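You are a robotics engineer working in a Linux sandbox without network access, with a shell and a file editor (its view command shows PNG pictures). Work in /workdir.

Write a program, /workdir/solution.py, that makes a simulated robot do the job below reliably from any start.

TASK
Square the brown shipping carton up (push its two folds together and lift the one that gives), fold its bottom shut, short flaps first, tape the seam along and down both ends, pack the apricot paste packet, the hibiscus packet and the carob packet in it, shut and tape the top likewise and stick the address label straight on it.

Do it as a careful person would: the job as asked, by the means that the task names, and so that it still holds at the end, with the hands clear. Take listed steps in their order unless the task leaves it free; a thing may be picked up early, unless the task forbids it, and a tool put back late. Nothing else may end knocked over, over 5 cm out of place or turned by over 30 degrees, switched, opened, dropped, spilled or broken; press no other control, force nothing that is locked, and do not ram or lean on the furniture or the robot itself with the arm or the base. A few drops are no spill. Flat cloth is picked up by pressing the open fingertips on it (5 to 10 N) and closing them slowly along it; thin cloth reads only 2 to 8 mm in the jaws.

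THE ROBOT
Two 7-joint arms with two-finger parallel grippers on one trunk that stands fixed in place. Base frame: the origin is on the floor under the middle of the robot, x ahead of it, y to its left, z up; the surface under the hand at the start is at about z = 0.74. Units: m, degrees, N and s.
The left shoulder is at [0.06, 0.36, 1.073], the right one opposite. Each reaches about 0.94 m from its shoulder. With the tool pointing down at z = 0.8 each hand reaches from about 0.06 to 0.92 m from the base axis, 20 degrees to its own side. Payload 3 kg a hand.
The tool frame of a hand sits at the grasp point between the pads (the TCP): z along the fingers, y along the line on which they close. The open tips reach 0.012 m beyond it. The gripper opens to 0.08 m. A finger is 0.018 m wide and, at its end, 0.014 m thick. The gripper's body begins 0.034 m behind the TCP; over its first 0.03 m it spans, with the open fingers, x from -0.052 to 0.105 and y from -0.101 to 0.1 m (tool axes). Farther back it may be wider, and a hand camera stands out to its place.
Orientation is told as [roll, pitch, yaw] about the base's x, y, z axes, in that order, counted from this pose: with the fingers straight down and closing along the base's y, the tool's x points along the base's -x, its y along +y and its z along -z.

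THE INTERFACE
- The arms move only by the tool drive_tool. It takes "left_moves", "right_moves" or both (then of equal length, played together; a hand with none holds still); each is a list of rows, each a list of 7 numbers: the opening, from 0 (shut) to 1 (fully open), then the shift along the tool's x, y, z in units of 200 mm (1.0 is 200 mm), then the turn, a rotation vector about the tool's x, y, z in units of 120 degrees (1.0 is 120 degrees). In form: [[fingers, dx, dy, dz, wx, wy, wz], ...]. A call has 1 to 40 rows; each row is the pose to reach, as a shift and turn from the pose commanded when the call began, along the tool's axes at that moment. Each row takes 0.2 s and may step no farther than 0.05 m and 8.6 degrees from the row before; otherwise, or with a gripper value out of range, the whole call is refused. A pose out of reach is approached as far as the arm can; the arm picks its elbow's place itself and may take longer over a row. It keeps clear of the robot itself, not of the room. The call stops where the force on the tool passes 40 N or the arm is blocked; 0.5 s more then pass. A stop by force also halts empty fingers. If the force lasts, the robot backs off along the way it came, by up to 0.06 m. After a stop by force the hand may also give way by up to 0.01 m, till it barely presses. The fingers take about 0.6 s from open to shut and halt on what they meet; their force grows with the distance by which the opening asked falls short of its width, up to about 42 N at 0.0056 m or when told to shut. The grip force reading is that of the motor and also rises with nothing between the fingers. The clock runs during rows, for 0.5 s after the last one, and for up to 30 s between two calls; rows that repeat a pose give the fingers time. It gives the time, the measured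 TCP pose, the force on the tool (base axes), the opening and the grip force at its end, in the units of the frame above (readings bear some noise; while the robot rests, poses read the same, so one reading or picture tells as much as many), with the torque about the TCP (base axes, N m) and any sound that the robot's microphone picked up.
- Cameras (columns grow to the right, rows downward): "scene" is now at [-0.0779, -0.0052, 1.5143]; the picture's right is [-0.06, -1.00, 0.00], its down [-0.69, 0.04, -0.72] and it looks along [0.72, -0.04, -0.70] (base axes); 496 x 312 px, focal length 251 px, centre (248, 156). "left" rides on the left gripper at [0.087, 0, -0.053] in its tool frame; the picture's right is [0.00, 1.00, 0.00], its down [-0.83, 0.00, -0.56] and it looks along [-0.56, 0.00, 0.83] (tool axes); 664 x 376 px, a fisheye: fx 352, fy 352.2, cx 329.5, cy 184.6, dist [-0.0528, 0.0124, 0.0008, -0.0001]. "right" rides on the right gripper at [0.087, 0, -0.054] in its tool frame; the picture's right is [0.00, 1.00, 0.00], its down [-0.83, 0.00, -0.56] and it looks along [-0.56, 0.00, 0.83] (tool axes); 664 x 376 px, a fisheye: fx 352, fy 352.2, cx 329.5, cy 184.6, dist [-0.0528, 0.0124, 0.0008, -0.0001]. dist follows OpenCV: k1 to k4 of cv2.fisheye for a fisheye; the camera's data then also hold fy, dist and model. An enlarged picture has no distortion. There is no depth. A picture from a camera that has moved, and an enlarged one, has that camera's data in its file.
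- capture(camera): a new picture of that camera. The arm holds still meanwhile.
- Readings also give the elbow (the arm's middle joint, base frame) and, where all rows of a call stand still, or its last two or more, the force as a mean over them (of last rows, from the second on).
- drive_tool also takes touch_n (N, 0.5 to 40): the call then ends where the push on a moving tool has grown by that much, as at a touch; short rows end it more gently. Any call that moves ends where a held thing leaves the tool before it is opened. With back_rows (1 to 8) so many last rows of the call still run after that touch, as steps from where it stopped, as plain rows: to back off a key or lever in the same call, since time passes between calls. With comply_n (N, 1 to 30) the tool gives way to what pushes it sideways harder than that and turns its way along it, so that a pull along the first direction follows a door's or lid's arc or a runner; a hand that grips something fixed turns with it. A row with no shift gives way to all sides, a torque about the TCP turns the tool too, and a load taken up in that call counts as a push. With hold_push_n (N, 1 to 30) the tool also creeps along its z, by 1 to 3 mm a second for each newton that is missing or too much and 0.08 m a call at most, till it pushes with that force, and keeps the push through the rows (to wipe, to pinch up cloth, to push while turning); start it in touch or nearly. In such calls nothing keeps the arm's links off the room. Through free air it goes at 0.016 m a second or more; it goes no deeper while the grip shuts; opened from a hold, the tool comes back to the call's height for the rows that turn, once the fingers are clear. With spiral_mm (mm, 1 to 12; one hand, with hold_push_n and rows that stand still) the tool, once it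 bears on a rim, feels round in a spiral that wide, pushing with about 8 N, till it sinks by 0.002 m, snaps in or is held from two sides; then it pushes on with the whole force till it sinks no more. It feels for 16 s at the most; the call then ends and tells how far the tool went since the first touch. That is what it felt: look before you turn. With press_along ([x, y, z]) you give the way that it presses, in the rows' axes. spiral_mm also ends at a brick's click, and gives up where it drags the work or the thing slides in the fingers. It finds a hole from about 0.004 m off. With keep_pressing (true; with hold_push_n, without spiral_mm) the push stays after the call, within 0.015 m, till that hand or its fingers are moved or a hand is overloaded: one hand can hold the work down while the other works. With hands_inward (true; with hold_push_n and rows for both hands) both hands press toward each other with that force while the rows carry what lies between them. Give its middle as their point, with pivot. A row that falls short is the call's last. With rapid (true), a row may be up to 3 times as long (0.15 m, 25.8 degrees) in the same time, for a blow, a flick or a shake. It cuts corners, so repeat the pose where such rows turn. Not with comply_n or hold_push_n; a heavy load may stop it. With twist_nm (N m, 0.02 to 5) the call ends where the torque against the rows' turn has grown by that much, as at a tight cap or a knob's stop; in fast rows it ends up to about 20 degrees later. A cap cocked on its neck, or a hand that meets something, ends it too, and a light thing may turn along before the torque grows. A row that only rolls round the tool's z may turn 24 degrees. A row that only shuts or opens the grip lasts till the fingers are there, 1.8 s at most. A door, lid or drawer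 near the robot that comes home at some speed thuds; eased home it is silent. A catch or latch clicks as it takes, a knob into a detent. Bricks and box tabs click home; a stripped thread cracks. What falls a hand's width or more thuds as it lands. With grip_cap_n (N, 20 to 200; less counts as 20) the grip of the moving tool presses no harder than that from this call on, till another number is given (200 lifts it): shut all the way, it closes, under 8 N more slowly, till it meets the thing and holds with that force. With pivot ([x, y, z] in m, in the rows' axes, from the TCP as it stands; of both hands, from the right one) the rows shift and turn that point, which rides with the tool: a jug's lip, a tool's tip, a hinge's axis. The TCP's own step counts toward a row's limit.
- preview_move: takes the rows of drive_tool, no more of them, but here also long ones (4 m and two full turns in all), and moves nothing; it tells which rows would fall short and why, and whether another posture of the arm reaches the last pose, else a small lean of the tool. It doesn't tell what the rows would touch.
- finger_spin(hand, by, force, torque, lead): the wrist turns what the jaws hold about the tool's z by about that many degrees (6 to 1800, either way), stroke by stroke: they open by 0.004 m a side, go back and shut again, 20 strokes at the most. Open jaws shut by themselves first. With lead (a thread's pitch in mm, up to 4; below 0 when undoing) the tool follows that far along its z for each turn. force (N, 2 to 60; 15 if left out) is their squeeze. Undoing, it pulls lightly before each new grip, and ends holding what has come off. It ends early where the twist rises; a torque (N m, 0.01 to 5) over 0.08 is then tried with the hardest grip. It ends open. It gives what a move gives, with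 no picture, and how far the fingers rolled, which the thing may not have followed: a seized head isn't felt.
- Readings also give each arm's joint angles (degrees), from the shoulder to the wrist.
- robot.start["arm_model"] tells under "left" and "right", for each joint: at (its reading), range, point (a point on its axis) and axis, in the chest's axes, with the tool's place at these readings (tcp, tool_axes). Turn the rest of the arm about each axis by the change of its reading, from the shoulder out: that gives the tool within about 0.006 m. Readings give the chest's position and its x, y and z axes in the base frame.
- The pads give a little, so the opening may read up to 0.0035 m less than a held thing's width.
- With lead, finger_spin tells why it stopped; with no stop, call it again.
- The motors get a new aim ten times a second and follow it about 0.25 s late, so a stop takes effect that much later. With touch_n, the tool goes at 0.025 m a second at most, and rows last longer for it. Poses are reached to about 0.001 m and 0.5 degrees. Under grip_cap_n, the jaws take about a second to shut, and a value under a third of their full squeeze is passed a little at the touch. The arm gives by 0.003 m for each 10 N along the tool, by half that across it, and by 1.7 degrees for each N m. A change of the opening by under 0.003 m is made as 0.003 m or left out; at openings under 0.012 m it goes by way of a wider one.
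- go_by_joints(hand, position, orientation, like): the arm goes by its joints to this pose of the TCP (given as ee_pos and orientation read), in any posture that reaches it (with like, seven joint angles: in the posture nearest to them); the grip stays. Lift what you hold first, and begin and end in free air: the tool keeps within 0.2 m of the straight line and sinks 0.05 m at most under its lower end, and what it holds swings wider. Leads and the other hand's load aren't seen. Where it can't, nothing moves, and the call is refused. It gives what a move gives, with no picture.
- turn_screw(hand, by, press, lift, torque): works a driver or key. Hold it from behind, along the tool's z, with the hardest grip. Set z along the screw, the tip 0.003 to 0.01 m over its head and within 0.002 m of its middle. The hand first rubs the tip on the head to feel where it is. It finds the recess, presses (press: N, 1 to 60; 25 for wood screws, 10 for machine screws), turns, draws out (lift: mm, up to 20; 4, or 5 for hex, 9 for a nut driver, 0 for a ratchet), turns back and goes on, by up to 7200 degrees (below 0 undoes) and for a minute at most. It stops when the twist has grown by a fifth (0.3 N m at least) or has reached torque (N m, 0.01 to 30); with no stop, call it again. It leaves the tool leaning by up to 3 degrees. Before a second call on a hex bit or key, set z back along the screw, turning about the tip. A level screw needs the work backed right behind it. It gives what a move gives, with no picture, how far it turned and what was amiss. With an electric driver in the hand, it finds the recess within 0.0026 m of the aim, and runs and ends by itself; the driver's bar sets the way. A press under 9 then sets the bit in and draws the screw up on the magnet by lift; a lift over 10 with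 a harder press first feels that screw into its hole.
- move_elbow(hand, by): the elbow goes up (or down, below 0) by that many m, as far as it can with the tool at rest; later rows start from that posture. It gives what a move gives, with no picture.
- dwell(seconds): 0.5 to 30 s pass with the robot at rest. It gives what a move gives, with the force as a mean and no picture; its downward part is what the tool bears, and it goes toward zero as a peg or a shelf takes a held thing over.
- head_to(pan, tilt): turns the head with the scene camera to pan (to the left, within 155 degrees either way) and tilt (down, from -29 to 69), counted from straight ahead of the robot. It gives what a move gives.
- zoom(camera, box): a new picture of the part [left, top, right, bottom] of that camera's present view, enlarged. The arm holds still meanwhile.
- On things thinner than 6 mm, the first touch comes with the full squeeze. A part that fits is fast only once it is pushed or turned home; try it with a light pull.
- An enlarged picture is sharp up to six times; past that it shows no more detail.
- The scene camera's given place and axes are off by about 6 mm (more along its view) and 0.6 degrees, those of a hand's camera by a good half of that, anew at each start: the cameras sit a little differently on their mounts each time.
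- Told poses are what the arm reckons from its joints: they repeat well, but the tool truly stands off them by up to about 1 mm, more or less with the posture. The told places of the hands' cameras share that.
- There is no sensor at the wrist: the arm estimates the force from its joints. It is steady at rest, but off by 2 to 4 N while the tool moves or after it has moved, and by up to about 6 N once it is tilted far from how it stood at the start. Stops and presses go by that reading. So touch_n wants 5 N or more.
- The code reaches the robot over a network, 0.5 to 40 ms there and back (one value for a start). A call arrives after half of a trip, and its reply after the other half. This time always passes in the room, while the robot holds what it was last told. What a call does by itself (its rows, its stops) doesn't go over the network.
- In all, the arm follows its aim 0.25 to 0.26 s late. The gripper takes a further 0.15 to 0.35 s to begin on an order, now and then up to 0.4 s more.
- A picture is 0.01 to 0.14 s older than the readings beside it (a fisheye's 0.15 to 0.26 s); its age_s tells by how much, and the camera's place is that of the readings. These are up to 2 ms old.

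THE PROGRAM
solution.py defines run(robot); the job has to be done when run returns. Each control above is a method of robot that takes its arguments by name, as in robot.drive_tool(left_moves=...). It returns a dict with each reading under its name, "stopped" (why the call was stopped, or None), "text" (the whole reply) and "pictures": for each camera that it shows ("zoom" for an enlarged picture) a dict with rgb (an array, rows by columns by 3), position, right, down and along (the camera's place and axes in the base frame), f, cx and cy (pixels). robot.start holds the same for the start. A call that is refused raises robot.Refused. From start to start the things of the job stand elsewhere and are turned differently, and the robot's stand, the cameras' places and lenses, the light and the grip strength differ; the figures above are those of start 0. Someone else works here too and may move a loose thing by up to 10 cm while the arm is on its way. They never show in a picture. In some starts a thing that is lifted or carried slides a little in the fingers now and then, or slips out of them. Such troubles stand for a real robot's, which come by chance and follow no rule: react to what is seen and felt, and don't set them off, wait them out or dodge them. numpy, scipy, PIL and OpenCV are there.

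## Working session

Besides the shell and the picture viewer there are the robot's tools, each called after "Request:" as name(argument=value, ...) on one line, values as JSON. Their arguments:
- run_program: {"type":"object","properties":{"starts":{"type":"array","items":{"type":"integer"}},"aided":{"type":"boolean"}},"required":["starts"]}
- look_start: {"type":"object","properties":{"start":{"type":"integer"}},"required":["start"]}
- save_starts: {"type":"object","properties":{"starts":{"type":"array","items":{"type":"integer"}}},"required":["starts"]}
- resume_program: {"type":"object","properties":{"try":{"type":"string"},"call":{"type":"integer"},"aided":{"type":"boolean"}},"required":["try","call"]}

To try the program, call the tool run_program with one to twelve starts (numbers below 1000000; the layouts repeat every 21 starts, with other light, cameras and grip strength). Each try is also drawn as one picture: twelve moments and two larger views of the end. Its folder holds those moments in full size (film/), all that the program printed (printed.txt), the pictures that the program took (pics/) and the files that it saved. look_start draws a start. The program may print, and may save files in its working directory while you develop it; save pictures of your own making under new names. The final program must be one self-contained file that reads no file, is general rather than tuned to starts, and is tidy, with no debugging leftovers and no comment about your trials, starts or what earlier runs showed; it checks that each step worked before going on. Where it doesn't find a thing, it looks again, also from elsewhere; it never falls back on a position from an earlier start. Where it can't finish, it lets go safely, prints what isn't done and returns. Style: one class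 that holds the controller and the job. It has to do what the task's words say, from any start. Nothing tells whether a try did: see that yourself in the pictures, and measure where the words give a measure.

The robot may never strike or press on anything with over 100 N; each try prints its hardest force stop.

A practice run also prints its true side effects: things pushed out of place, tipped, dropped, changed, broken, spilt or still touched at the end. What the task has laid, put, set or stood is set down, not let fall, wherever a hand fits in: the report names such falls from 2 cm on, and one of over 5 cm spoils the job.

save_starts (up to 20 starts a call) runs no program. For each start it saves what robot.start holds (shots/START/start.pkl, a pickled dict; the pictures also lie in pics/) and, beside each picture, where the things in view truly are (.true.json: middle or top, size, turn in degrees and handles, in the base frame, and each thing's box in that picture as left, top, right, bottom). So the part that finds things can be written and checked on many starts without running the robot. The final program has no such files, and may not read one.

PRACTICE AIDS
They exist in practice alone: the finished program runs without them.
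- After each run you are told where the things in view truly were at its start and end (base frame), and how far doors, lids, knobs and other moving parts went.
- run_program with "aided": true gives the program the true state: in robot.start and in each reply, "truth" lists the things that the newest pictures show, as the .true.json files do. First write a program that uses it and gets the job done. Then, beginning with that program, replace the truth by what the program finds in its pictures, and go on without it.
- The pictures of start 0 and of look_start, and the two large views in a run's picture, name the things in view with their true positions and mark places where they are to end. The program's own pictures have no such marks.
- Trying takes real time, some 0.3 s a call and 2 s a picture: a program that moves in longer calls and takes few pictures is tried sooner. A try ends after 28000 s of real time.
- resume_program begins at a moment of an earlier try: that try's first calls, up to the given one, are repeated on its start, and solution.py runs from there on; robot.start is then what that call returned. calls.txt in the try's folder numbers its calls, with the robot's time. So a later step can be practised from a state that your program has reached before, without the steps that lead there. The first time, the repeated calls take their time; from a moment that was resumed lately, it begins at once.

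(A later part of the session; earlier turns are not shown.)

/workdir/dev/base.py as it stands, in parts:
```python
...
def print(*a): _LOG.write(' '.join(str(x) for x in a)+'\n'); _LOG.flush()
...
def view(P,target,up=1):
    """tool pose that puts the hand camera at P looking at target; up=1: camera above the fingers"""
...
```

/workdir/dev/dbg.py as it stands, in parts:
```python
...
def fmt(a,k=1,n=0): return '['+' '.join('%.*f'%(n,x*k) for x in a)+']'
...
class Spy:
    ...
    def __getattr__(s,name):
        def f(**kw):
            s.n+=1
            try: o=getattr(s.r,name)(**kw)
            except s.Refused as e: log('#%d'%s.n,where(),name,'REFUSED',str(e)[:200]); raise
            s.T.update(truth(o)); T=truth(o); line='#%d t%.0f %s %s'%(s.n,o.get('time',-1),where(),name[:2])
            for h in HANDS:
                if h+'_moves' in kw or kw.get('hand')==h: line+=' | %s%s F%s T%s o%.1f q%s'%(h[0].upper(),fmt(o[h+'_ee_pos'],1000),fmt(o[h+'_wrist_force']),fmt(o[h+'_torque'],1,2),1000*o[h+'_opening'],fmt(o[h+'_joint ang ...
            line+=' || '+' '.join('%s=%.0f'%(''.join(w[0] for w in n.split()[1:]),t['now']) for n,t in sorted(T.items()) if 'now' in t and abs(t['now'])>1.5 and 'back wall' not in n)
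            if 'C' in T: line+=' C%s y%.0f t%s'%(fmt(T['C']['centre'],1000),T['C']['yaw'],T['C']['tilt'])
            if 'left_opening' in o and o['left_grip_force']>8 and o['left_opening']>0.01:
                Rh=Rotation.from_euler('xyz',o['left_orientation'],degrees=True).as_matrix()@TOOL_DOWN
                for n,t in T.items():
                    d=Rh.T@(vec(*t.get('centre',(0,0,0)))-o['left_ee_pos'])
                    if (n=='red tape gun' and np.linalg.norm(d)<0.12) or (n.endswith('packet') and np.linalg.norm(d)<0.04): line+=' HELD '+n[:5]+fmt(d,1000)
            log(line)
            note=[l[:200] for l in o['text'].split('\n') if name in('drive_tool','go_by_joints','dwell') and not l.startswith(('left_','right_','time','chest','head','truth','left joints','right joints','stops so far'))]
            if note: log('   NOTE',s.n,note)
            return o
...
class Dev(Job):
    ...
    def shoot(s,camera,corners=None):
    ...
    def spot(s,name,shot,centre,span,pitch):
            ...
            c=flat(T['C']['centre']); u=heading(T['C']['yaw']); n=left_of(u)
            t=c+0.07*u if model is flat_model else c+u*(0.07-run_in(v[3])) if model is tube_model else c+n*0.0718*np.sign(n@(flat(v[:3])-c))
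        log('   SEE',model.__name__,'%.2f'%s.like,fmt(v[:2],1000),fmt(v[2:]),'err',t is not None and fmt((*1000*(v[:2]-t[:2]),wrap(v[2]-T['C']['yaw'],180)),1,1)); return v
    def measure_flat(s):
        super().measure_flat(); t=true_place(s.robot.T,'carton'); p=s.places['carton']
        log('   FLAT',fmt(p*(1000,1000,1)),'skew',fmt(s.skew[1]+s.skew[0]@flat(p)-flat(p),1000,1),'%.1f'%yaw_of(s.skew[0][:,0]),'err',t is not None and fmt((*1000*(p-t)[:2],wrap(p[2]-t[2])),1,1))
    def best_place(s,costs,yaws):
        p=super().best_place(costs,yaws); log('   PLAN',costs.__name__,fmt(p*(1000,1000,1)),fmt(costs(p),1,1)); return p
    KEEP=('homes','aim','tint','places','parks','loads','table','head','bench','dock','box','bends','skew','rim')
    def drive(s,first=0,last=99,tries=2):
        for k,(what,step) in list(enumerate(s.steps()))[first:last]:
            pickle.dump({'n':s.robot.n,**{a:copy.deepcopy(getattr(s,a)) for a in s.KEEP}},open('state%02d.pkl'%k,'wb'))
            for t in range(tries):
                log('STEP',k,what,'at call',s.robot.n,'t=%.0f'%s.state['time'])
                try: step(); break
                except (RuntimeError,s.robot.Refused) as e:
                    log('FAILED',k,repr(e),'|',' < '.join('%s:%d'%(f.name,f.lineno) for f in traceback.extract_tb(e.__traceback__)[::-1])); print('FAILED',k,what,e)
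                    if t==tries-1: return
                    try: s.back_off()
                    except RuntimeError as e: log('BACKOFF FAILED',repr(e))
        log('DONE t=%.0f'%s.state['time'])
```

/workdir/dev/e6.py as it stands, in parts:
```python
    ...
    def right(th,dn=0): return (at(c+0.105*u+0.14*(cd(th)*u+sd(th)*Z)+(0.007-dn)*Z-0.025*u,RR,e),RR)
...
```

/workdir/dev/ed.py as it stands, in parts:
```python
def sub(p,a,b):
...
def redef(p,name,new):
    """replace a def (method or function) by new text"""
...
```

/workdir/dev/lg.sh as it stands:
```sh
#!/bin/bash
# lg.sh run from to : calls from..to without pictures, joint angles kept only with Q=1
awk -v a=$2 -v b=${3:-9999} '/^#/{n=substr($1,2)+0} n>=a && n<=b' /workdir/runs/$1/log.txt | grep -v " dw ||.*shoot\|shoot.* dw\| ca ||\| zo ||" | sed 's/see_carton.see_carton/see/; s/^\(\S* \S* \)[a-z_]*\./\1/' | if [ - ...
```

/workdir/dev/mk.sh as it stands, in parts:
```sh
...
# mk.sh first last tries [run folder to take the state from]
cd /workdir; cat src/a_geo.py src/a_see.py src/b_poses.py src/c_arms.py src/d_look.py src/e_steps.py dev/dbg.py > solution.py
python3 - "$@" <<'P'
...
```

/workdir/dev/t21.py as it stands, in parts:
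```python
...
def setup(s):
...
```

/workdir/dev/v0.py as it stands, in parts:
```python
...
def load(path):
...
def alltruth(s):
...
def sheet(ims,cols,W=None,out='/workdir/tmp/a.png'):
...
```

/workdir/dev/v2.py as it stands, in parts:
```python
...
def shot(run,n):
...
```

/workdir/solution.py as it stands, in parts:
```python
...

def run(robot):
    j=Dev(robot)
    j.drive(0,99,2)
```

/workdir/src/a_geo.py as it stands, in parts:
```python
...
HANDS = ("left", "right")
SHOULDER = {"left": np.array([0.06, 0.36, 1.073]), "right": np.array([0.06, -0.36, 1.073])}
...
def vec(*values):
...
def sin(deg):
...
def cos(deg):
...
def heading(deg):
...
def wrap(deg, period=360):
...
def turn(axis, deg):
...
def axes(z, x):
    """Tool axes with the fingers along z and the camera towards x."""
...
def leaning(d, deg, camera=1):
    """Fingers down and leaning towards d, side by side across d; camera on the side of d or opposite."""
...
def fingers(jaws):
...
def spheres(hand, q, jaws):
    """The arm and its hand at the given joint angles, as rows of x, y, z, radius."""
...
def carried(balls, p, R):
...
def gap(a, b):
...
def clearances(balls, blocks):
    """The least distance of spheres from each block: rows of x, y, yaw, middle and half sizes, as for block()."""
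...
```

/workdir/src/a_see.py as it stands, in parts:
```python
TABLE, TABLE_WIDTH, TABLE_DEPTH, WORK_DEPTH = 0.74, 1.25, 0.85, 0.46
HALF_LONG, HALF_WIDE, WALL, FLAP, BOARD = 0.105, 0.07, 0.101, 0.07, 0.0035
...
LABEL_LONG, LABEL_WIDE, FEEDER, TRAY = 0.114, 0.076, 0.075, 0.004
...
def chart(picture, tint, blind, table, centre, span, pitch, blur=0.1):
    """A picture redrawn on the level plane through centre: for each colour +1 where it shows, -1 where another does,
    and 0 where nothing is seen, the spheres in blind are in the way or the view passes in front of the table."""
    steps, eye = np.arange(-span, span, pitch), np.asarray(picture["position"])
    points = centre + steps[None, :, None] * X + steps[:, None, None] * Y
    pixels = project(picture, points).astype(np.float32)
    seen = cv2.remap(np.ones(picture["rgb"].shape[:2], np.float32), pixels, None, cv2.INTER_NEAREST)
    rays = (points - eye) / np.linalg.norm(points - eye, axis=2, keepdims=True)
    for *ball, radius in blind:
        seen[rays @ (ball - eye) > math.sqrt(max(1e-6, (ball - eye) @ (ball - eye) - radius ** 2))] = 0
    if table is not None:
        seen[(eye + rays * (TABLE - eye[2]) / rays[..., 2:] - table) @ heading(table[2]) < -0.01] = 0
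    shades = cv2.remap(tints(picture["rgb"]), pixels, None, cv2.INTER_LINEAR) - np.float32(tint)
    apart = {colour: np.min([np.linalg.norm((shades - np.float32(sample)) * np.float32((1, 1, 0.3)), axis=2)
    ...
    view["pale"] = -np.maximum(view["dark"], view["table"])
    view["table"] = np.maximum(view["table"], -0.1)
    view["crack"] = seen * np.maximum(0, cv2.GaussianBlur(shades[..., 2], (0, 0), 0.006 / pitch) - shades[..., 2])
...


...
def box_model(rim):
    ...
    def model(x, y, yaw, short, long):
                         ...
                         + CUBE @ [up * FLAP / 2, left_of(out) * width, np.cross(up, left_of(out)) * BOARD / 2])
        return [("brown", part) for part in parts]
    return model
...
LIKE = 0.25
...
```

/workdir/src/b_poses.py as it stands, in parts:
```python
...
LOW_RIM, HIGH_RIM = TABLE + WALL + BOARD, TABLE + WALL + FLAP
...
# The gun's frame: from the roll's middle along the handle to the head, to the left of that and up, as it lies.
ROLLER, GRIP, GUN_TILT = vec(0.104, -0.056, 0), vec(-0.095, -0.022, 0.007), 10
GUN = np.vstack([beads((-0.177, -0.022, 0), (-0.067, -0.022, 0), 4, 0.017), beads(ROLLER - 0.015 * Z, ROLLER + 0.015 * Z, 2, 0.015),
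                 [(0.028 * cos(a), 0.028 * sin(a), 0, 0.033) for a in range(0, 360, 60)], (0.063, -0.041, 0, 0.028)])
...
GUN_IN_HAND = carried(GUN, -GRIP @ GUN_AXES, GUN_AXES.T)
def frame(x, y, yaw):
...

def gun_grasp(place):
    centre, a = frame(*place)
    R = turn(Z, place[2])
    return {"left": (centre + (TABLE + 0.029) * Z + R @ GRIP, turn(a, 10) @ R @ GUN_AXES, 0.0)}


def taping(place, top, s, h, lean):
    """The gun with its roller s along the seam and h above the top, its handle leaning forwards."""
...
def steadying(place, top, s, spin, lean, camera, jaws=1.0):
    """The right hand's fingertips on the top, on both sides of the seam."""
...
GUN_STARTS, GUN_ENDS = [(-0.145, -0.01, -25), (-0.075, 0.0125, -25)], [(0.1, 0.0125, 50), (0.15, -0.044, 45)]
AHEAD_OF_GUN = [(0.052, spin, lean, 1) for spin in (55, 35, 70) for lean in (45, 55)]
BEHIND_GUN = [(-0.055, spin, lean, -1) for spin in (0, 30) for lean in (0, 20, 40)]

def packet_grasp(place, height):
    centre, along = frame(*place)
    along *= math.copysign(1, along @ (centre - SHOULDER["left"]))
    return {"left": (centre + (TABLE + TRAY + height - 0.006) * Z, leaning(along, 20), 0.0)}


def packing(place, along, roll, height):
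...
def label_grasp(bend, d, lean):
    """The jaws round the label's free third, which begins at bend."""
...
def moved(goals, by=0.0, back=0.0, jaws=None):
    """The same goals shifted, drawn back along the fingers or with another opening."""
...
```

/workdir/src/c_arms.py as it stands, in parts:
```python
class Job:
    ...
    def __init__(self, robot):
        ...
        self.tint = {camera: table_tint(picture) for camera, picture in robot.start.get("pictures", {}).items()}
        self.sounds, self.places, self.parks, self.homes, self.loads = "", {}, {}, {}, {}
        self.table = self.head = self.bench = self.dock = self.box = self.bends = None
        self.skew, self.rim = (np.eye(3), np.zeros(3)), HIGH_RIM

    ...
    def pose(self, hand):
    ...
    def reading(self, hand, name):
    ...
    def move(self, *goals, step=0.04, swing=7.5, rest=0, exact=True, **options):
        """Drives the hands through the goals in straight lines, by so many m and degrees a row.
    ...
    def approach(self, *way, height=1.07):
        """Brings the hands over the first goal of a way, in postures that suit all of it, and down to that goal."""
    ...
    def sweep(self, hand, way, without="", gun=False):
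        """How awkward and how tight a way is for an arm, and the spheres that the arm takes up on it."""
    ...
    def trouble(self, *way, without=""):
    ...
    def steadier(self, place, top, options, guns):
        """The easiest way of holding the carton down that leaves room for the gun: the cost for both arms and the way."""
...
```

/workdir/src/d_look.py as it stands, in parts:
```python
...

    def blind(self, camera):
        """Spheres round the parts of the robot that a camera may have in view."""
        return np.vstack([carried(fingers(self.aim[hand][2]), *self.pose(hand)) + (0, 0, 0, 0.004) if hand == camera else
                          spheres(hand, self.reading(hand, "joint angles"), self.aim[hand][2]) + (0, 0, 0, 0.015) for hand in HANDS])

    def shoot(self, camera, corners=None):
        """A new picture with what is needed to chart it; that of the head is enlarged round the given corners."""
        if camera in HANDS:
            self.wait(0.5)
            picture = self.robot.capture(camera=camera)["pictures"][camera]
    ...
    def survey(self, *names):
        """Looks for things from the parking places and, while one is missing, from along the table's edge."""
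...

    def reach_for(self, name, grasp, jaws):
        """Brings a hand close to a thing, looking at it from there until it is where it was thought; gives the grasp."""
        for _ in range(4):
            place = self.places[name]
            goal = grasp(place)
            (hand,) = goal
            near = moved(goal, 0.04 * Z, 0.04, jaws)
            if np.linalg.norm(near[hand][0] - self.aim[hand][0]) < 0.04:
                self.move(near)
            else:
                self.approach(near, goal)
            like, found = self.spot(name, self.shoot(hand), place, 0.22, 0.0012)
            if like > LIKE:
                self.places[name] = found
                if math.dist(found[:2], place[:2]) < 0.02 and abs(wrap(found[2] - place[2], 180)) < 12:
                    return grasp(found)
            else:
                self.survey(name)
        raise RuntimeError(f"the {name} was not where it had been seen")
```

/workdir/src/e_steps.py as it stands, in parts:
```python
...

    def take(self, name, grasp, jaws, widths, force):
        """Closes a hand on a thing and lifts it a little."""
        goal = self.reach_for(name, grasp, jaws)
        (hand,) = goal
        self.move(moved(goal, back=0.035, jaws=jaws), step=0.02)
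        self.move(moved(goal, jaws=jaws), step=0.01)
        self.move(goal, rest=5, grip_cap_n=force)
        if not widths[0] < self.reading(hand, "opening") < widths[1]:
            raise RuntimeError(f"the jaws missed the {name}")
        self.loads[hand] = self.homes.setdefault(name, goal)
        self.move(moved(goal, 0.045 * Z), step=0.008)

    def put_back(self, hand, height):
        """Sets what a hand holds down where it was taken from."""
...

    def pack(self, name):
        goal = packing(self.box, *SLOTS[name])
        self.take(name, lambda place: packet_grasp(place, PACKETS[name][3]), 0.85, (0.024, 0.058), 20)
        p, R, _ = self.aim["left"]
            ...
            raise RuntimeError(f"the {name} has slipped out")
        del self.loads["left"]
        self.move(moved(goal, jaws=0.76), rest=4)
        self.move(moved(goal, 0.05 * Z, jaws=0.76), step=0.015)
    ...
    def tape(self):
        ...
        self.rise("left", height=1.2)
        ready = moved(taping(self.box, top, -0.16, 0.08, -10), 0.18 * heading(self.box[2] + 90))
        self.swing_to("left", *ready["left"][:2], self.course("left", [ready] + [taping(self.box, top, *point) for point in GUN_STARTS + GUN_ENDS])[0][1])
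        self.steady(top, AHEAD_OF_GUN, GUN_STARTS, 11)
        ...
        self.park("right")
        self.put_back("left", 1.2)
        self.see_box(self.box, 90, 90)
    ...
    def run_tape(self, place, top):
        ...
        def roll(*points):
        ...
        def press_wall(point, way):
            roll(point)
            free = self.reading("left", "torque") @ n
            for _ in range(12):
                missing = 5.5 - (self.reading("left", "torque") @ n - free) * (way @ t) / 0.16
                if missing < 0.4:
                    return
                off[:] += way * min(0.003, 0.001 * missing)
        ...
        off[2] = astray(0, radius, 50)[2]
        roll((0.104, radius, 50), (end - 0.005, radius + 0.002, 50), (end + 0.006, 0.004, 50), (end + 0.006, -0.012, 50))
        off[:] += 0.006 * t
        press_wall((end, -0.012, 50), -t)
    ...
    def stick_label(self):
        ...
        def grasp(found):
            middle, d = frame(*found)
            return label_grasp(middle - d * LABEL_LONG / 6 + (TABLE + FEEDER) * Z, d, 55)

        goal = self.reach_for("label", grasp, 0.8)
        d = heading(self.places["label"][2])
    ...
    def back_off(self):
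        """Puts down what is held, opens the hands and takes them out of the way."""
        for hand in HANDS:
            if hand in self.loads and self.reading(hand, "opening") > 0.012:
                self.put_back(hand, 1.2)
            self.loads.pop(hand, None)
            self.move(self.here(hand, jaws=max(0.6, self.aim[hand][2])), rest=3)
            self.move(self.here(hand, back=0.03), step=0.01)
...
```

```bash
cd /workdir; grep -h "take .*HELD red\|take.*o2[0-9]\.[0-9]" runs/04[89]*/log.txt runs/05*/log.txt | sed 's/ q\[[^]]*\]//; s/|| .*C\[/C[/' | cut -c1-170; echo; Q=1 T=1 dev/lg.sh 050_start0 98 120 | sed 's/|| .*C\[/C[/' | cut -c1-200; cat dev/v2.py dev/v0.py dev/v1.py 2>/dev/null | head -60
```

```text
#106 t235 tape.take dr | L[881 358 776] F[0 0 2] T[0.05 0.03 0.04] o21.9 C[697 8 861] y20 t90
#107 t237 tape.take dr | L[881 358 820] F[0 -0 -4] T[0.29 0.13 -0.18] o21.9 C[697 8 861] y20 t90
#106 t235 tape.take dr | L[883 360 776] F[0 1 2] T[0.00 0.12 -0.12] o21.9 C[697 8 861] y20 t90
#107 t237 tape.take dr | L[883 359 820] F[1 -1 -5] T[0.37 0.09 -0.19] o21.9 C[697 8 861] y20 t90
#106 t235 tape.take dr | L[880 358 776] F[1 0 3] T[0.00 0.07 0.01] o22.0 C[697 8 861] y20 t90 HELD red t[-59 19 -5]
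#107 t237 tape.take dr | L[881 357 820] F[0 -1 -4] T[0.29 0.12 -0.16] o21.9 C[697 8 861] y20 t90 HELD red t[-60 18 -4]
#108 t233 tape.take dr | L[881 359 776] F[1 -1 1] T[0.15 -0.14 -0.16] o22.0 C[668 107 861] y-158 t90 HELD red t[-61 18 -6]
#109 t235 tape.take dr | L[882 359 820] F[-2 0 -4] T[0.39 -0.06 -0.27] o21.9 C[668 107 861] y-158 t90 HELD red t[-61 18 -5]
#191 t387 tape.take dr | L[891 354 779] F[1 0 3] T[0.00 0.22 -0.28] o21.9 C[660 112 861] y-156 t90 HELD red t[-60 18 -3]
#192 t388 tape.take dr | L[892 355 821] F[-1 0 -6] T[0.19 -0.14 0.02] o21.9 C[660 112 861] y-156 t90 HELD red t[-61 18 -3]
#133 t302 tape.take dr | L[856 406 777] F[-0 0 0] T[-0.04 -0.08 0.13] o22.6 C[717 -53 861] y23 t90 HELD red t[-54 18 -4]
#134 t304 tape.take dr | L[857 406 820] F[0 0 -5] T[0.16 0.10 -0.08] o21.8 C[717 -53 861] y23 t90 HELD red t[-54 18 -2]
#170 t365 tape.take dr | L[853 403 776] F[-1 -0 3] T[-0.13 -0.02 -0.07] o22.6 C[720 -66 861] y29 t90 HELD red t[-53 17 -3]
#171 t367 tape.take dr | L[853 403 820] F[-1 1 -4] T[0.17 0.09 0.06] o21.8 C[720 -66 861] y29 t90 HELD red t[-53 18 -2]
#127 t285 tape.take dr | L[415 874 776] F[-0 2 0] T[-0.23 0.35 -0.28] o22.8 C[575 409 861] y-170 t90 HELD red t[-59 17 -4]
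#128 t287 tape.take dr | L[414 875 821] F[-1 2 -4] T[0.27 0.12 -0.15] o21.9 C[575 409 861] y-170 t90 HELD red t[-59 18 7]
#163 t355 tape.take dr | L[406 882 777] F[-1 -1 4] T[-0.07 0.24 -0.19] o22.4 C[577 386 861] y-169 t90 HELD red t[-59 18 -4]
#164 t356 tape.take dr | L[405 883 821] F[1 -1 -6] T[0.44 0.26 -0.19] o21.9 C[577 386 861] y-169 t90 HELD red t[-60 17 9]

#99 t225 take.reach_for.approach.swing_to go | L[691 278 1147] F[-1 0 1] T[-0.13 -0.11 -0.19] o56.0 q[14 11 -6 95 -3 70 -35] C[697 8 861] y20 t90
#100 t227 take.reach_for.approach.swing_to go | L[856 344 1070] F[-1 -2 0] T[0.16 -0.18 -0.11] o56.0 q[5 46 -2 53 -9 72 -84] C[697 8 861] y20 t90
#101 t229 take.reach_for.approach dr | L[877 343 854] F[0 1 -0] T[-0.22 -0.04 -0.11] o56.0 q[4 62 -2 56 -11 53 -80] C[697 8 861] y20 t90
   SPOT tape gun 0.55 [904 264 270] err [2 3 1]
#104 t232 take dr | L[877 353 810] F[0 0 -0] T[-0.06 -0.22 -0.14] o56.0 q[3 67 -2 54 -11 50 -80] C[697 8 861] y20 t90
#105 t233 take dr | L[883 359 775] F[-1 0 1] T[-0.10 -0.07 0.01] o56.0 q[3 74 -2 45 -10 51 -81] C[697 8 861] y20 t90
#106 t235 take dr | L[883 360 776] F[0 1 2] T[0.00 0.12 -0.12] o21.9 q[3 74 -2 45 -10 52 -81] C[697 8 861] y20 t90
#107 t237 take dr | L[883 359 820] F[1 -1 -5] T[0.37 0.09 -0.19] o21.9 q[3 68 -2 50 -11 53 -81] C[697 8 861] y20 t90
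#108 t238 rise dr | L[856 358 953] F[-0 -0 -1] T[0.01 0.07 -0.10] o0.0 q[4 48 -4 66 -9 56 -82] C[697 8 861] y20 t90
   NOTE 108 ['stopped in row 4 (left hand): the held thing left the tool; the commanded pose is now the measured one']
FAILED 7 RuntimeError('stopped in row 4 (left hand): the held thing left the tool; the commanded pose is now the measured one') | move:592 < rise:629 < tape:1130 < drive:1342
exec(open('/workdir/dev/v0.py').read())
def shots(run): return sorted(int(f[-7:-4]) for f in glob.glob(f'/workdir/runs/{run}/shot*.pkl'))
def shot(run,n):
    d=pickle.load(open(f'/workdir/runs/{run}/shot{n:03d}.pkl','rb'))
    ps=sorted(glob.glob(f'/workdir/runs/{run}/pics/*.png')); ps=ps[-len(shots(run)):]; pic=load(ps[shots(run).index(n)])
    if d['camera']=='scene':
        R,t=d['skew'] if len(d['skew'])==2 else (np.eye(3),d['skew'])
        for k in ('position','right','down','along'): pic[k]=R@pic[k]
        pic['position']=pic['position']+t
    return (pic,d['tint'],d['blind'],d['table']),d
import json,glob,os,sys,pickle,time
from PIL import Image
exec(open('/workdir/src/a_geo.py').read())
np.set_printoptions(precision=3,suppress=True,linewidth=200)
def load(path):
    path=path.replace('.png',''); d=json.load(open(path+'.json')); d={k:(np.array(v) if isinstance(v,list) else v) for k,v in d.items()}
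    d['rgb']=np.array(Image.open(path+'.png').convert('RGB')); return d
def things(path):
    d=json.load(open(path+'.true.json')); d=d if isinstance(d,list) else d['things']
    return {t['name'].replace('brown shipping carton','C').strip():t for t in d}
STARTS=sorted(int(s) for s in os.listdir('/workdir/shots'))
def alltruth(s):
    T={}
    for c in ('scene','left','right'): T.update(things(f'/workdir/shots/{s}/pics/000_{c}'))
    return T
def project(pic,P):
    d=np.asarray(P,float)-pic['position']; x,y,z=d@pic['right'],d@pic['down'],d@pic['along']
    if pic.get('model')=='fisheye':
        r=np.hypot(x,y)+1e-12; t=np.arctan2(r,z); k=pic['dist']; td=t*(1+k[0]*t**2+k[1]*t**4+k[2]*t**6+k[3]*t**8)
        return np.stack([pic['cx']+pic['f']*td*x/r,pic['cy']+pic['fy']*td*y/r],-1)
    return np.stack([pic['cx']+pic['f']*x/z,pic['cy']+pic['f']*y/z],-1)
exec(open('/workdir/src/a_see.py').read())
COL={'table':(0,160,0),'grey':(128,128,128),'white':(255,255,255),'dark':(40,40,90),'brown':(170,120,70),'orange':(255,150,0),'red':(220,0,0)}
def paint(view,parts=None):
    im=np.zeros((*view['seen'].shape,3),np.uint8)
    for c in PALETTE: im[view[c]>0]=COL[c]
    if parts:
        for m in stencils(view,parts).values(): cv2.drawContours(im,cv2.findContours(m,cv2.RETR_LIST,cv2.CHAIN_APPROX_NONE)[0],-1,(0,255,255),1)
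    return np.ascontiguousarray(im.transpose(1,0,2)[::-1,::-1])
def sheet(ims,cols,W=None,out='/workdir/tmp/a.png'):
    ims=[Image.fromarray(i) for i in ims]
    if W: ims=[i.resize((W,W*i.size[1]//i.size[0])) for i in ims]
    w,h=max(i.size[0] for i in ims),max(i.size[1] for i in ims); m=Image.new('RGB',(w*cols,h*((len(ims)+cols-1)//cols)))
    for k,i in enumerate(ims): m.paste(i,(k%cols*w,k//cols*h))
    m.save(out)
exec(open('/workdir/dev/v0.py').read())
import matplotlib; matplotlib.use('Agg')
```

```bash
cd /workdir; cat > dev/t40.py <<'P'
exec(open('/workdir/dev/v2.py').read())
for s in (0,2,4): print(alltruth(s).get('red tape gun'))
ims=[]
for run,n in (('053_start0',105),('053_start4',124),('053_start0',122),('053_start4',140)):
    (pic,*_),d=shot(run,n); ims.append(pic['rgb'])
sheet(ims,2,W=664)
P
python3 dev/t40.py
```

```text
None
{'name': 'red tape gun', 'centre': [0.871, 0.351, 0.769], 'size': [0.307, 0.125, 0.058], 'yaw': -93.0, 'tilt': 0, 'foot_top_z': [0.74, 0.798], 'handles': [[0.859, 0.446, 0.769]], 'box': [544, 230, 650, 310]}
{'name': 'red tape gun', 'centre': [0.459, 0.831, 0.769], 'size': [0.307, 0.125, 0.058], 'yaw': -59.0, 'tilt': 0, 'foot_top_z': [0.74, 0.798], 'handles': [[0.396, 0.902, 0.769]], 'box': [675, 123, 710, 189]}
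```

View /workdir/tmp/a.png

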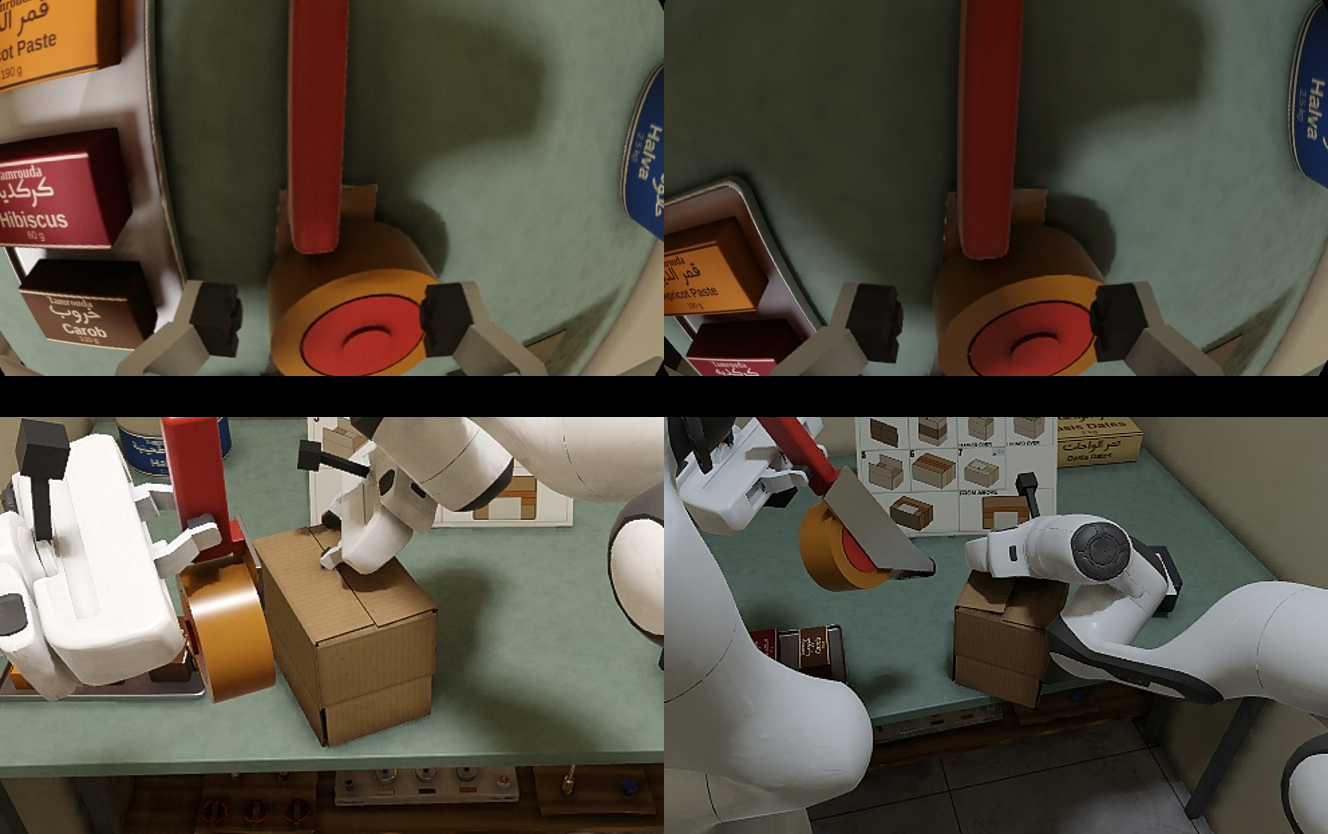

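```bash
cd /workdir; cat dev/t21.py; cat dev/t34.py; grep -h "PLAN" runs/053_start*/log.txt; grep -n -i "tilt\|GRIP" runs/0[12]*/solution.py | grep -i "gun" | awk -F: '{print $1": "$3}' | sort -u | head -20
```

```text
exec(open('/workdir/dev/t20.py').read().split("if __name__")[0])
exec(open('/workdir/src/b_poses.py').read()); exec(open('/workdir/src/c_arms.py').read())
TAB={0:(0,.555,.545),1:(45,.54,.475),2:(0,.556,.598),3:(0,.555,.529),4:(45,.545,.478),5:(0,.605,.58),6:(0,.544,.532),7:(0,.55,.545),8:(0,.543,.54),9:(0,.555,.635),10:(0,.559,.535),11:(0,.555,.538),12:(0,.533,.63),13:(0,.538,.584),14:(0,.557,.632),15:(0,.555,.547),16:(45,.55,.475),17:(0,.563,.587),18:(0,.554,.641),19:(0,.555,.53),20:(0,.548,.521)}
class R0:
    def __init__(s,n): s.start=pickle.load(open(f'/workdir/shots/{n}/start.pkl','rb'))
def setup(s):
    j=Job(R0(s)); a,F,L=TAB[s]; f=heading(a); j.table=vec(*(F*f+(L-0.625)*left_of(f))[:2],a); T=alltruth(s)
    for k in (s+21,s+42):
        if k in STARTS: T={**alltruth(k),**T}
    for n in THINGS:
        t=true_place(T,n)
        if t is None and n=='tape gun': t=vec(*((F+0.345)*f+(L-0.3)*left_of(f))[:2],a-90)
        if t is None and n=='label': t=vec(*((F+0.13)*f+(L-0.94)*left_of(f))[:2],a)
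        if t is not None: j.places[n]=t
    a,b=j.places['apricot paste packet'],j.places['carob packet']; j.places['tray']=vec(*(a+b)[:2]/2,yaw_of(b-a))
    return j
if __name__=='__main__':
  for s in map(int,sys.argv[1:]):
    j=setup(s); t0=time.time(); j.bench=j.best_place(j.bench_cost,(90,105,75,120)); j.dock=j.best_place(j.dock_cost,(25,10,40)); sq=j.best_place(j.squaring_cost,range(-120,-44,15)); f=lambda p,c:'(%.3f %.3f %.0f)'%tuple(p)+'+'.join('%.0f'%x for x in c(p))
    print(s,'flat',f(j.places['carton'],j.squaring_cost),'->',f(sq,j.squaring_cost),j.folder(sq)[1],'B',f(j.bench,j.bench_cost),'D',f(j.dock,j.dock_cost),'%.0fs'%(time.time()-t0),flush=True)
exec(open('/workdir/dev/t30.py').read().split("if __name__=='__main__':\n  for s,place")[0])
for s,docks in ((0,[(.677,.06,24),(.68,.03,24),(.68,-.03,24),(.68,0.0,10),(.68,0.0,40)]),(4,[(.581,.342,10),(.6,.33,25)])):
  j=setup(s)
  for dock in docks:
    place=vec(*dock)
    for top in (HIGH_RIM,LOW_RIM):
      cost,left=j.sweep('left',[taping(place,top,*g) for g in GUN_STARTS],gun=True); o=[]
      for opt in [(0.052,55,45,1),(0.06,0,0,1),(0.06,0,0,-1),(0.06,0,15,1),(0.06,0,30,1),(0.06,180,15,-1),(0.06,20,15,1),(0.06,30,30,1)]:
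        st,right=j.sweep('right',[steadying(place,top,*opt)]); o.append('%s %.1f/%d'%(opt[1:],st,1000*gap(left,right)))
      print(s,dock,'%.1f'%cost,' '.join(o).replace(', ',','))
   PLAN bench_cost [682 -61 89] [0.0 0.0 0.0 0.0 0.0]
   PLAN dock_cost [683 42 23] [0.1 0.2 0.1 0.1 0.2 0.2]
   PLAN squaring_cost [705 -33 -77] [0.2 0.0 0.0 0.1]
   PLAN bench_cost [674 -29 103] [0.4 0.0 0.0 1.7 1.9]
   PLAN dock_cost [685 12 25] [0.2 0.1 0.3 0.2 0.3 1.2]
   PLAN squaring_cost [818 -50 -82] [0.7 0.0 3.0 2.3]
   PLAN bench_cost [589 342 90] [1.0 0.1 0.1 0.4 0.6]
   PLAN dock_cost [581 342 9] [2.2 0.8 1.2 1.6 0.2 0.3]
   PLAN squaring_cost [659 326 -126] [1.7 5.7 1.4 2.1]
runs/022_start0/solution.py:         R = axes(-Z * cos(GUN_TILT) + a * sin(GUN_TILT), -a)
runs/022_start0/solution.py:         return roller + G @ (GRIP - ROLLER), axes(-G[
runs/022_start0/solution.py: ROLLER, GRIP, GUN_TILT = vec(0.141, -0.053, 0), vec(-0.058, -0.016, 0.007), -10
runs/023_start0/solution.py:         R = axes(-Z * cos(GUN_TILT) + a * sin(GUN_TILT), -a)
runs/023_start0/solution.py:         return roller + G @ (GRIP - ROLLER), axes(-G[
runs/023_start0/solution.py: ROLLER, GRIP, GUN_TILT = vec(0.141, -0.053, 0), vec(-0.058, -0.016, 0.007), -10
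runs/024_start0/solution.py:         R = axes(-Z * cos(GUN_TILT) + a * sin(GUN_TILT), -a)
runs/024_start0/solution.py:         return roller + G @ (GRIP - ROLLER), axes(-G[
runs/024_start0/solution.py: ROLLER, GRIP, GUN_TILT = vec(0.141, -0.053, 0), vec(-0.058, -0.016, 0.007), -10
runs/025_start0/solution.py:         R = axes(-Z * cos(GUN_TILT) + a * sin(GUN_TILT), -a)
runs/025_start0/solution.py:         return roller + G @ (GRIP - ROLLER), axes(-G[
runs/025_start0/solution.py: ROLLER, GRIP, GUN_TILT = vec(0.141, -0.053, 0), vec(-0.058, -0.016, 0.007), -10
runs/026_start0/solution.py:         R = axes(-Z * cos(GUN_TILT) + a * sin(GUN_TILT), -a)
runs/026_start0/solution.py:         return roller + G @ (GRIP - ROLLER), axes(-G[
runs/026_start0/solution.py: ROLLER, GRIP, GUN_TILT = vec(0.141, -0.053, 0), vec(-0.058, -0.016, 0.007), -10
runs/027_start0/solution.py:         R = axes(-Z * cos(GUN_TILT) + a * sin(GUN_TILT), -a)
runs/027_start0/solution.py:         return roller + G @ (GRIP - ROLLER), axes(-G[
runs/027_start0/solution.py: ROLLER, GRIP, GUN_TILT = vec(0.141, -0.053, 0), vec(-0.058, -0.016, 0.007), -10
runs/028_start0/solution.py:         R = axes(-Z * cos(GUN_TILT) + a * sin(GUN_TILT), -a)
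runs/028_start0/solution.py:         return roller + G @ (GRIP - ROLLER), axes(-G[
```

```bash
cd /workdir; cat > dev/t41.py <<'P'
exec(open('/workdir/dev/t21.py').read().split("if __name__=='__main__':\n  for s in map")[0])
def setgun(x,z,tilt):
    global GRIP,GUN_TILT,GUN_AXES,GUN_IN_HAND
    GRIP,GUN_TILT=vec(x,-0.022,z),tilt
    GUN_AXES = axes(-Z * cos(GUN_TILT) - X * sin(GUN_TILT), -X); GUN_IN_HAND = carried(GUN, -GRIP @ GUN_AXES, GUN_AXES.T)
if __name__=='__main__':
 for s,dock in ((0,(.683,.042,23)),(2,(.685,.012,25)),(4,(.581,.342,9))):
  j=setup(s); place=vec(*dock)
  for cfg in ((-0.095,0.007,10),(-0.073,0.005,0),(-0.073,0.007,5),(-0.073,0.005,-5)):
    setgun(*cfg); o=[]
    for top in (LOW_RIM,HIGH_RIM):
      for opts,guns in ((AHEAD_OF_GUN,GUN_STARTS),(BEHIND_GUN,GUN_ENDS)):
        c,opt=j.steadier(place,top,opts,guns); cl,left=j.sweep('left',[taping(place,top,*g) for g in guns],gun=True); st,right=j.sweep('right',[steadying(place,top,*opt)])
        box=np.array([(*place,0,0,0,HALF_LONG+BOARD,HALF_WIDE+BOARD,top-TABLE)])
        o.append('%.1f(L%.1f %s gap%d boxR%d)'%(c,cl,opt[1:3],1000*gap(left,right),1000*clearances(right[:14],box)[0]))
    print(s,cfg,'grasp %.1f'%j.trouble(gun_grasp(j.places['tape gun']),without='tape gun'),' '.join(o))
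P
python3 dev/t41.py; Q=1 dev/lg.sh 053_start4 128 141 | sed 's/||.*//' | cut -c1-200
```

```text
0 (-0.095, 0.007, 10) grasp 0.5 0.1(L0.1 (55, 55) gap6 boxR113) 1.2(L1.1 (0, 0) gap88 boxR169) 0.1(L0.1 (70, 55) gap7 boxR113) 0.3(L0.2 (30, 20) gap103 boxR150)
0 (-0.073, 0.005, 0) grasp 0.4 0.2(L0.1 (55, 55) gap6 boxR113) 1.6(L1.6 (0, 0) gap88 boxR169) 0.7(L0.6 (70, 55) gap7 boxR113) 0.7(L0.7 (30, 20) gap103 boxR150)
0 (-0.073, 0.007, 5) grasp 0.2 0.1(L0.1 (55, 55) gap6 boxR113) 1.1(L1.1 (0, 0) gap88 boxR169) 1.0(L1.0 (70, 55) gap7 boxR113) 0.5(L0.4 (30, 20) gap103 boxR150)
0 (-0.073, 0.005, -5) grasp 0.5 0.3(L0.3 (55, 55) gap6 boxR113) 2.7(L2.6 (0, 0) gap88 boxR169) 0.4(L0.4 (70, 55) gap7 boxR113) 1.7(L1.7 (30, 20) gap103 boxR150)
2 (-0.095, 0.007, 10) grasp 0.0 0.3(L0.2 (55, 45) gap13 boxR125) 0.1(L0.1 (0, 0) gap88 boxR169) 0.3(L0.3 (70, 55) gap7 boxR116) 0.2(L0.1 (30, 20) gap103 boxR152)
2 (-0.073, 0.005, 0) grasp 0.0 0.6(L0.6 (55, 45) gap13 boxR125) 0.3(L0.3 (0, 0) gap88 boxR169) 0.6(L0.6 (70, 55) gap7 boxR116) 0.7(L0.7 (30, 20) gap103 boxR152)
2 (-0.073, 0.007, 5) grasp 0.0 0.3(L0.3 (55, 45) gap13 boxR125) 0.1(L0.1 (0, 0) gap88 boxR169) 0.4(L0.4 (70, 55) gap7 boxR116) 0.2(L0.2 (30, 20) gap103 boxR152)
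2 (-0.073, 0.005, -5) grasp 0.0 0.9(L0.9 (55, 45) gap13 boxR125) 1.0(L1.0 (0, 0) gap88 boxR169) 0.9(L0.9 (70, 55) gap7 boxR116) 1.5(L1.5 (30, 20) gap103 boxR152)
4 (-0.095, 0.007, 10) grasp 2.5 1.5(L0.7 (35, 45) gap6 boxR48) 1.0(L0.9 (30, 20) gap3 boxR138) 1.2(L0.9 (35, 45) gap11 boxR47) 1.2(L1.0 (30, 20) gap6 boxR138)
4 (-0.073, 0.005, 0) grasp 0.8 1.8(L1.0 (35, 45) gap6 boxR48) 8.8(L8.7 (30, 20) gap60 boxR138) 1.4(L1.2 (35, 45) gap11 boxR47) 9.5(L9.4 (30, 20) gap58 boxR138)
4 (-0.073, 0.007, 5) grasp 0.7 1.9(L1.0 (35, 45) gap6 boxR48) 1.2(L1.1 (30, 20) gap18 boxR138) 1.2(L0.9 (35, 45) gap11 boxR47) 1.1(L1.0 (30, 20) gap23 boxR138)
4 (-0.073, 0.005, -5) grasp 1.0 2.1(L1.3 (35, 45) gap6 boxR48) 26.3(L26.2 (30, 20) gap41 boxR138) 1.7(L1.4 (35, 45) gap11 boxR47) 26.9(L26.8 (30, 20) gap46 boxR138)
#128 t287 take dr | L[414 875 821] F[-1 2 -4] o21.9 q[-47 32 -8 120 -5 16 -105] 
#129 t290 rise dr | L[414 874 1200] F[0 0 -4] o21.9 q[-46 3 -9 100 -6 65 -109] 
#130 t292 swing_to go | L[360 647 1184] F[-1 0 -5] o21.9 q[-35 -7 -22 111 26 109 -32] 
#131 t294 swing_to go | L[330 478 1184] F[-1 -1 -6] o21.9 q[-42 -12 -18 142 58 132 32] 
#132 t296 steady.approach.swing_to go | R[567 96 1138] F[1 1 -0] o55.8 q[35 9 10 106 -31 41 -61] 
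#133 t298 steady.approach.swing_to go | R[656 248 1055] F[1 -1 -1] o55.8 q[33 43 14 77 -66 13 -118] 
#134 t299 steady.approach dr | R[656 247 1010] F[2 -1 -0] o79.7 q[36 46 8 76 -72 9 -110] 
#135 t301 steady dr | R[638 344 990] F[1 -1 -2] o79.7 q[42 62 14 52 -64 21 -120] 
#136 t305 steady dr | R[637 344 936] F[1 1 9] o66.8 q[38 70 20 49 -62 11 -135] 
#137 t306 steady dr | R[637 344 932] F[2 -0 9] o67.0 q[38 71 20 49 -62 11 -134] 
#138 t306 steady dr | R[637 344 930] F[1 -2 12] o66.8 q[38 71 20 49 -62 11 -135] 
#139 t307 steady dr | R[637 344 930] F[1 0 14] o66.6 q[38 71 20 49 -62 11 -135] 
   SEE <lambda> 0.65 [595 319] [14] err [4.3 1.4 2.1]
#141 t311 run_tape dr | L[357 270 1153] F[-1 -3 -6] o21.9 q[-32 -36 3 169 86 111 31] 
   NOTE 141 ['the right forearm leant on something, up to 42 N', 'hardest press of base, trunk or arm so far: 33 N', 'stopped in row 15 (right hand): the arm was blocked (hand on something outside); t
FAILED 7 RuntimeError('stopped in row 15 (right hand): the arm was blocked (hand on something outside); the commanded pose is now the measured one') | move:592 < run_tape:1180 < tape:1137 < drive:1351
```

```bash
cd /workdir; python3 - <<'P'
exec(open('dev/ed.py').read())
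sub('src/b_poses.py','vec(-0.095, -0.022, 0.007), 10','vec(-0.074, -0.022, 0.007), 5')
redef('src/b_poses.py','gun_grasp','''
def gun_grasp(place):
    """The jaws round the handle, close to the roll. In lifting they roll the gun onto its side, where it cannot droop."""
    centre, a = frame(*place)
    R = turn(Z, place[2])
    return [{"left": (centre + (TABLE + 0.029 + lift) * Z + R @ GRIP, turn(a, roll) @ R @ GUN_AXES, 0.0)} for lift, roll in ((0, 10), (0.1, 55))]
''')
redef('src/b_poses.py','packet_grasp','''
def packet_grasp(place, height):
    centre, along = frame(*place)
    along *= math.copysign(1, along @ (centre - SHOULDER["left"]))
    return [{"left": (centre + (TABLE + TRAY + height - 0.006 + lift) * Z, leaning(along, 20), 0.0)} for lift in (0, 0.05)]
''')
sub('src/b_poses.py','AHEAD_OF_GUN = [(0.052, spin, lean, 1) for spin in (55, 35, 70) for lean in (45, 55)]','AHEAD_OF_GUN = [(0.052, spin, lean, 1) for spin in (55, 45, 65) for lean in (45, 50)]')
redef('src/d_look.py','blind','''
    def blind(self, camera):
        """Spheres round the parts of the robot that a camera may have in view, and round the gun while it is held."""
        parts = [carried(fingers(self.aim[hand][2]), *self.pose(hand)) + (0, 0, 0, 0.004) if hand == camera else
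                 spheres(hand, self.reading(hand, "joint angles"), self.aim[hand][2]) + (0, 0, 0, 0.015) for hand in HANDS]
        if self.load == "tape gun":
            parts.append(carried(GUN_IN_HAND, *self.pose("left")) + (0, 0, 0, 0.012))
        return np.vstack(parts)
''')
redef('src/d_look.py','reach_for','''
    def reach_for(self, name, grasp, jaws):
        """Brings a hand close to a thing, looking at it from there until it is where it was thought; gives the grasp."""
        for _ in range(4):
            place = self.places[name]
            way = grasp(place)
            (hand,) = way[0]
            near = moved(way[0], 0.04 * Z, 0.04, jaws)
            if np.linalg.norm(near[hand][0] - self.aim[hand][0]) < 0.04:
                self.move(near)
            else:
                self.approach(near, *way)
            like, found = self.spot(name, self.shoot(hand), place, 0.22, 0.0012)
            if like > LIKE:
                self.places[name] = found
                if math.dist(found[:2], place[:2]) < 0.02 and abs(wrap(found[2] - place[2], 180)) < 12:
                    return grasp(found)
            else:
                self.survey(name)
        raise RuntimeError(f"the {name} was not where it had been seen")
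''')
sub('src/c_arms.py','''self.sounds, self.places, self.parks, self.homes, self.loads = "", {}, {}, {}, {}
        self.table = self.head = self.bench = self.dock = self.box = self.bends = None''','''self.sounds, self.places, self.parks, self.homes = "", {}, {}, {}
        self.table = self.head = self.bench = self.dock = self.box = self.bends = self.load = None''')
redef('src/e_steps.py','take','''
    def take(self, name, grasp, jaws, widths, force):
        """Closes the left hand on a thing and lifts it a little."""
        goal, lifted = self.reach_for(name, grasp, jaws)
        self.move(moved(goal, back=0.035, jaws=jaws), step=0.02)
        self.move(moved(goal, jaws=jaws), step=0.01)
        self.move(goal, rest=5, grip_cap_n=force)
        if not widths[0] < self.reading("left", "opening") < widths[1]:
            raise RuntimeError(f"the jaws missed the {name}")
        self.load = name
        self.homes.setdefault(name, (goal, lifted))
        self.move(lifted, step=0.008, swing=5)
''')
redef('src/e_steps.py','put_back','''
    def put_back(self):
        """Sets what the left hand holds down where it was first taken from."""
        goal, lifted = self.homes[self.load]
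        self.approach(lifted, goal, height=1.2)
        self.move(moved(goal, 0.003 * Z), step=0.008, swing=5)
        self.load = None
        self.move(moved(goal, 0.003 * Z, jaws=0.8), rest=3)
        self.move(moved(goal, 0.003 * Z, 0.08, 0.8))
''')
sub('src/e_steps.py','        del self.loads["left"]\n','        self.load = None\n')
sub('src/e_steps.py','self.put_back("left", 1.2)','self.put_back()')
sub('src/e_steps.py','0.18 * heading(self.box[2] + 90))\n        self.swing_to','0.22 * heading(self.box[2] + 90))\n        self.swing_to')
sub('src/e_steps.py','''            return label_grasp(middle - d * LABEL_LONG / 6 + (TABLE + FEEDER) * Z, d, 55)

        goal = self.reach_for''','''            return [label_grasp(middle - d * LABEL_LONG / 6 + (TABLE + FEEDER) * Z, d, 55)]

        (goal,) = self.reach_for''')
sub('src/e_steps.py','''        for hand in HANDS:
            if hand in self.loads and self.reading(hand, "opening") > 0.012:
                self.put_back(hand, 1.2)
            self.loads.pop(hand, None)
''','''        if self.load and self.reading("left", "opening") > 0.012:
            self.put_back()
        self.load = None
        for hand in HANDS:
''')
sub('src/e_steps.py','''            free = self.reading("left", "torque") @ n
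            for _ in range(12):
                missing = 5.5 - (self.reading("left", "torque") @ n - free) * (way @ t) / 0.16
                if missing < 0.4:
''','''            free, width = self.reading("left", "torque") @ n, self.reading("left", "opening")
            for _ in range(14):
                missing = 5.8 - (self.reading("left", "torque") @ n - free) * (way @ t) / 0.143
                if missing < 0.4 or self.reading("left", "opening") > width + 0.00015:
''')
sub('src/e_steps.py','''(end + 0.006, 0.004, 50), (end + 0.006, -0.012, 50))
        off[:] += 0.006 * t''','''(end + 0.009, 0.004, 50), (end + 0.009, -0.012, 50))
        off[:] += 0.009 * t''')
sub('src/a_see.py','''    view["table"] = np.maximum''','''    view["card"] = np.maximum(view["brown"], view["orange"])
    view["table"] = np.maximum''')
sub('src/a_see.py','return [("brown", part) for part in parts]','return [("card", part) for part in parts]')
sub('dev/dbg.py',"'loads',","'load',")
sub('dev/dbg.py',"line+=' HELD '+n[:5]+fmt(d,1000)","line+=' HELD '+n[:5]+fmt(d,1000)+'g%.0f'%o['left_grip_force']")
P
sed -i 's/"card"\] = np.maximum(view\["brown"\], view\["orange"\])/"card"] = np.maximum(view["brown"], view["orange"])/' src/a_see.py; grep -n "loads" src/*; dev/mk.sh 7 99 1 runs/053_start4
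```

```text
resume at call 120
```

```bash
cd /workdir; cat > dev/mk.sh <<'E'
#!/bin/bash
# mk.sh first last tries [run folders to take the state from; RUN:STEP gives another first step]
cd /workdir; cat src/a_geo.py src/a_see.py src/b_poses.py src/c_arms.py src/d_look.py src/e_steps.py dev/dbg.py > solution.py
python3 - "$@" <<'P'
import sys,pickle,base64,zlib
first,last,tries=map(int,sys.argv[1:4]); s='\ndef run(robot):\n    j=Dev(robot); first=%d\n'%first
if len(sys.argv)>4:
    ds=[]
    for r in sys.argv[4:]:
        r,k=(r.split(':')+[first])[:2]; r=r.replace('runs/','')
        d=pickle.load(open('runs/%s/state%02d.pkl'%(r,int(k)),'rb')); print(r,'resume at call',d['n']); ds.append({**d,'first':int(k),'head':{**d['head'],'rgb':0*d['head']['rgb']}})
    s+='    import base64,zlib; ds=pickle.loads(zlib.decompress(base64.b64decode(%r)))\n'%base64.b64encode(zlib.compress(pickle.dumps(ds)))
    s+='    d=min(ds,key=lambda d:sum(math.dist(d["aim"][h][0],j.aim[h][0]) for h in HANDS)+0.001*abs(d.get("time",j.state["time"])-j.state["time"])+(math.dist(d["C"],j.robot.T["C"]["centre"]) if "C" in d and "C" in j.robot.T else 0)); j.robot.n=d.pop("n"); first=d.pop("first"); j.__dict__.update(d)\n'
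open('solution.py','a').write(s+'    j.drive(first,%d,%d)\n'%(last,tries))
P
python3 -m pyflakes solution.py 2>/dev/null; python3 -c "import ast;ast.parse(open('solution.py').read())"
E
python3 - <<'P'
exec(open('/workdir/dev/ed.py').read())
sub('dev/dbg.py',"pickle.dump({'n':s.robot.n,**{a:","pickle.dump({'n':s.robot.n,'time':s.state['time'],**{a:")
P
dev/mk.sh 7 99 1 053_start0 053_start2 053_start4; python3 - <<'P'
import pickle
for s in (0,2,4):
    d=pickle.load(open(f'/workdir/runs/053_start{s}/state07.pkl','rb')); print([d['aim'][h][0].round(3) for h in ('left','right')])
P
```

```text
053_start0 resume at call 100
053_start2 resume at call 125
053_start4 resume at call 120
[array([0.466, 0.251, 1.123]), array([ 0.474, -0.288,  1.123])]
[array([0.474, 0.286, 1.122]), array([ 0.466, -0.251,  1.124])]
[array([0.404, 0.601, 1.123]), array([ 0.358, -0.064,  1.123])]
```

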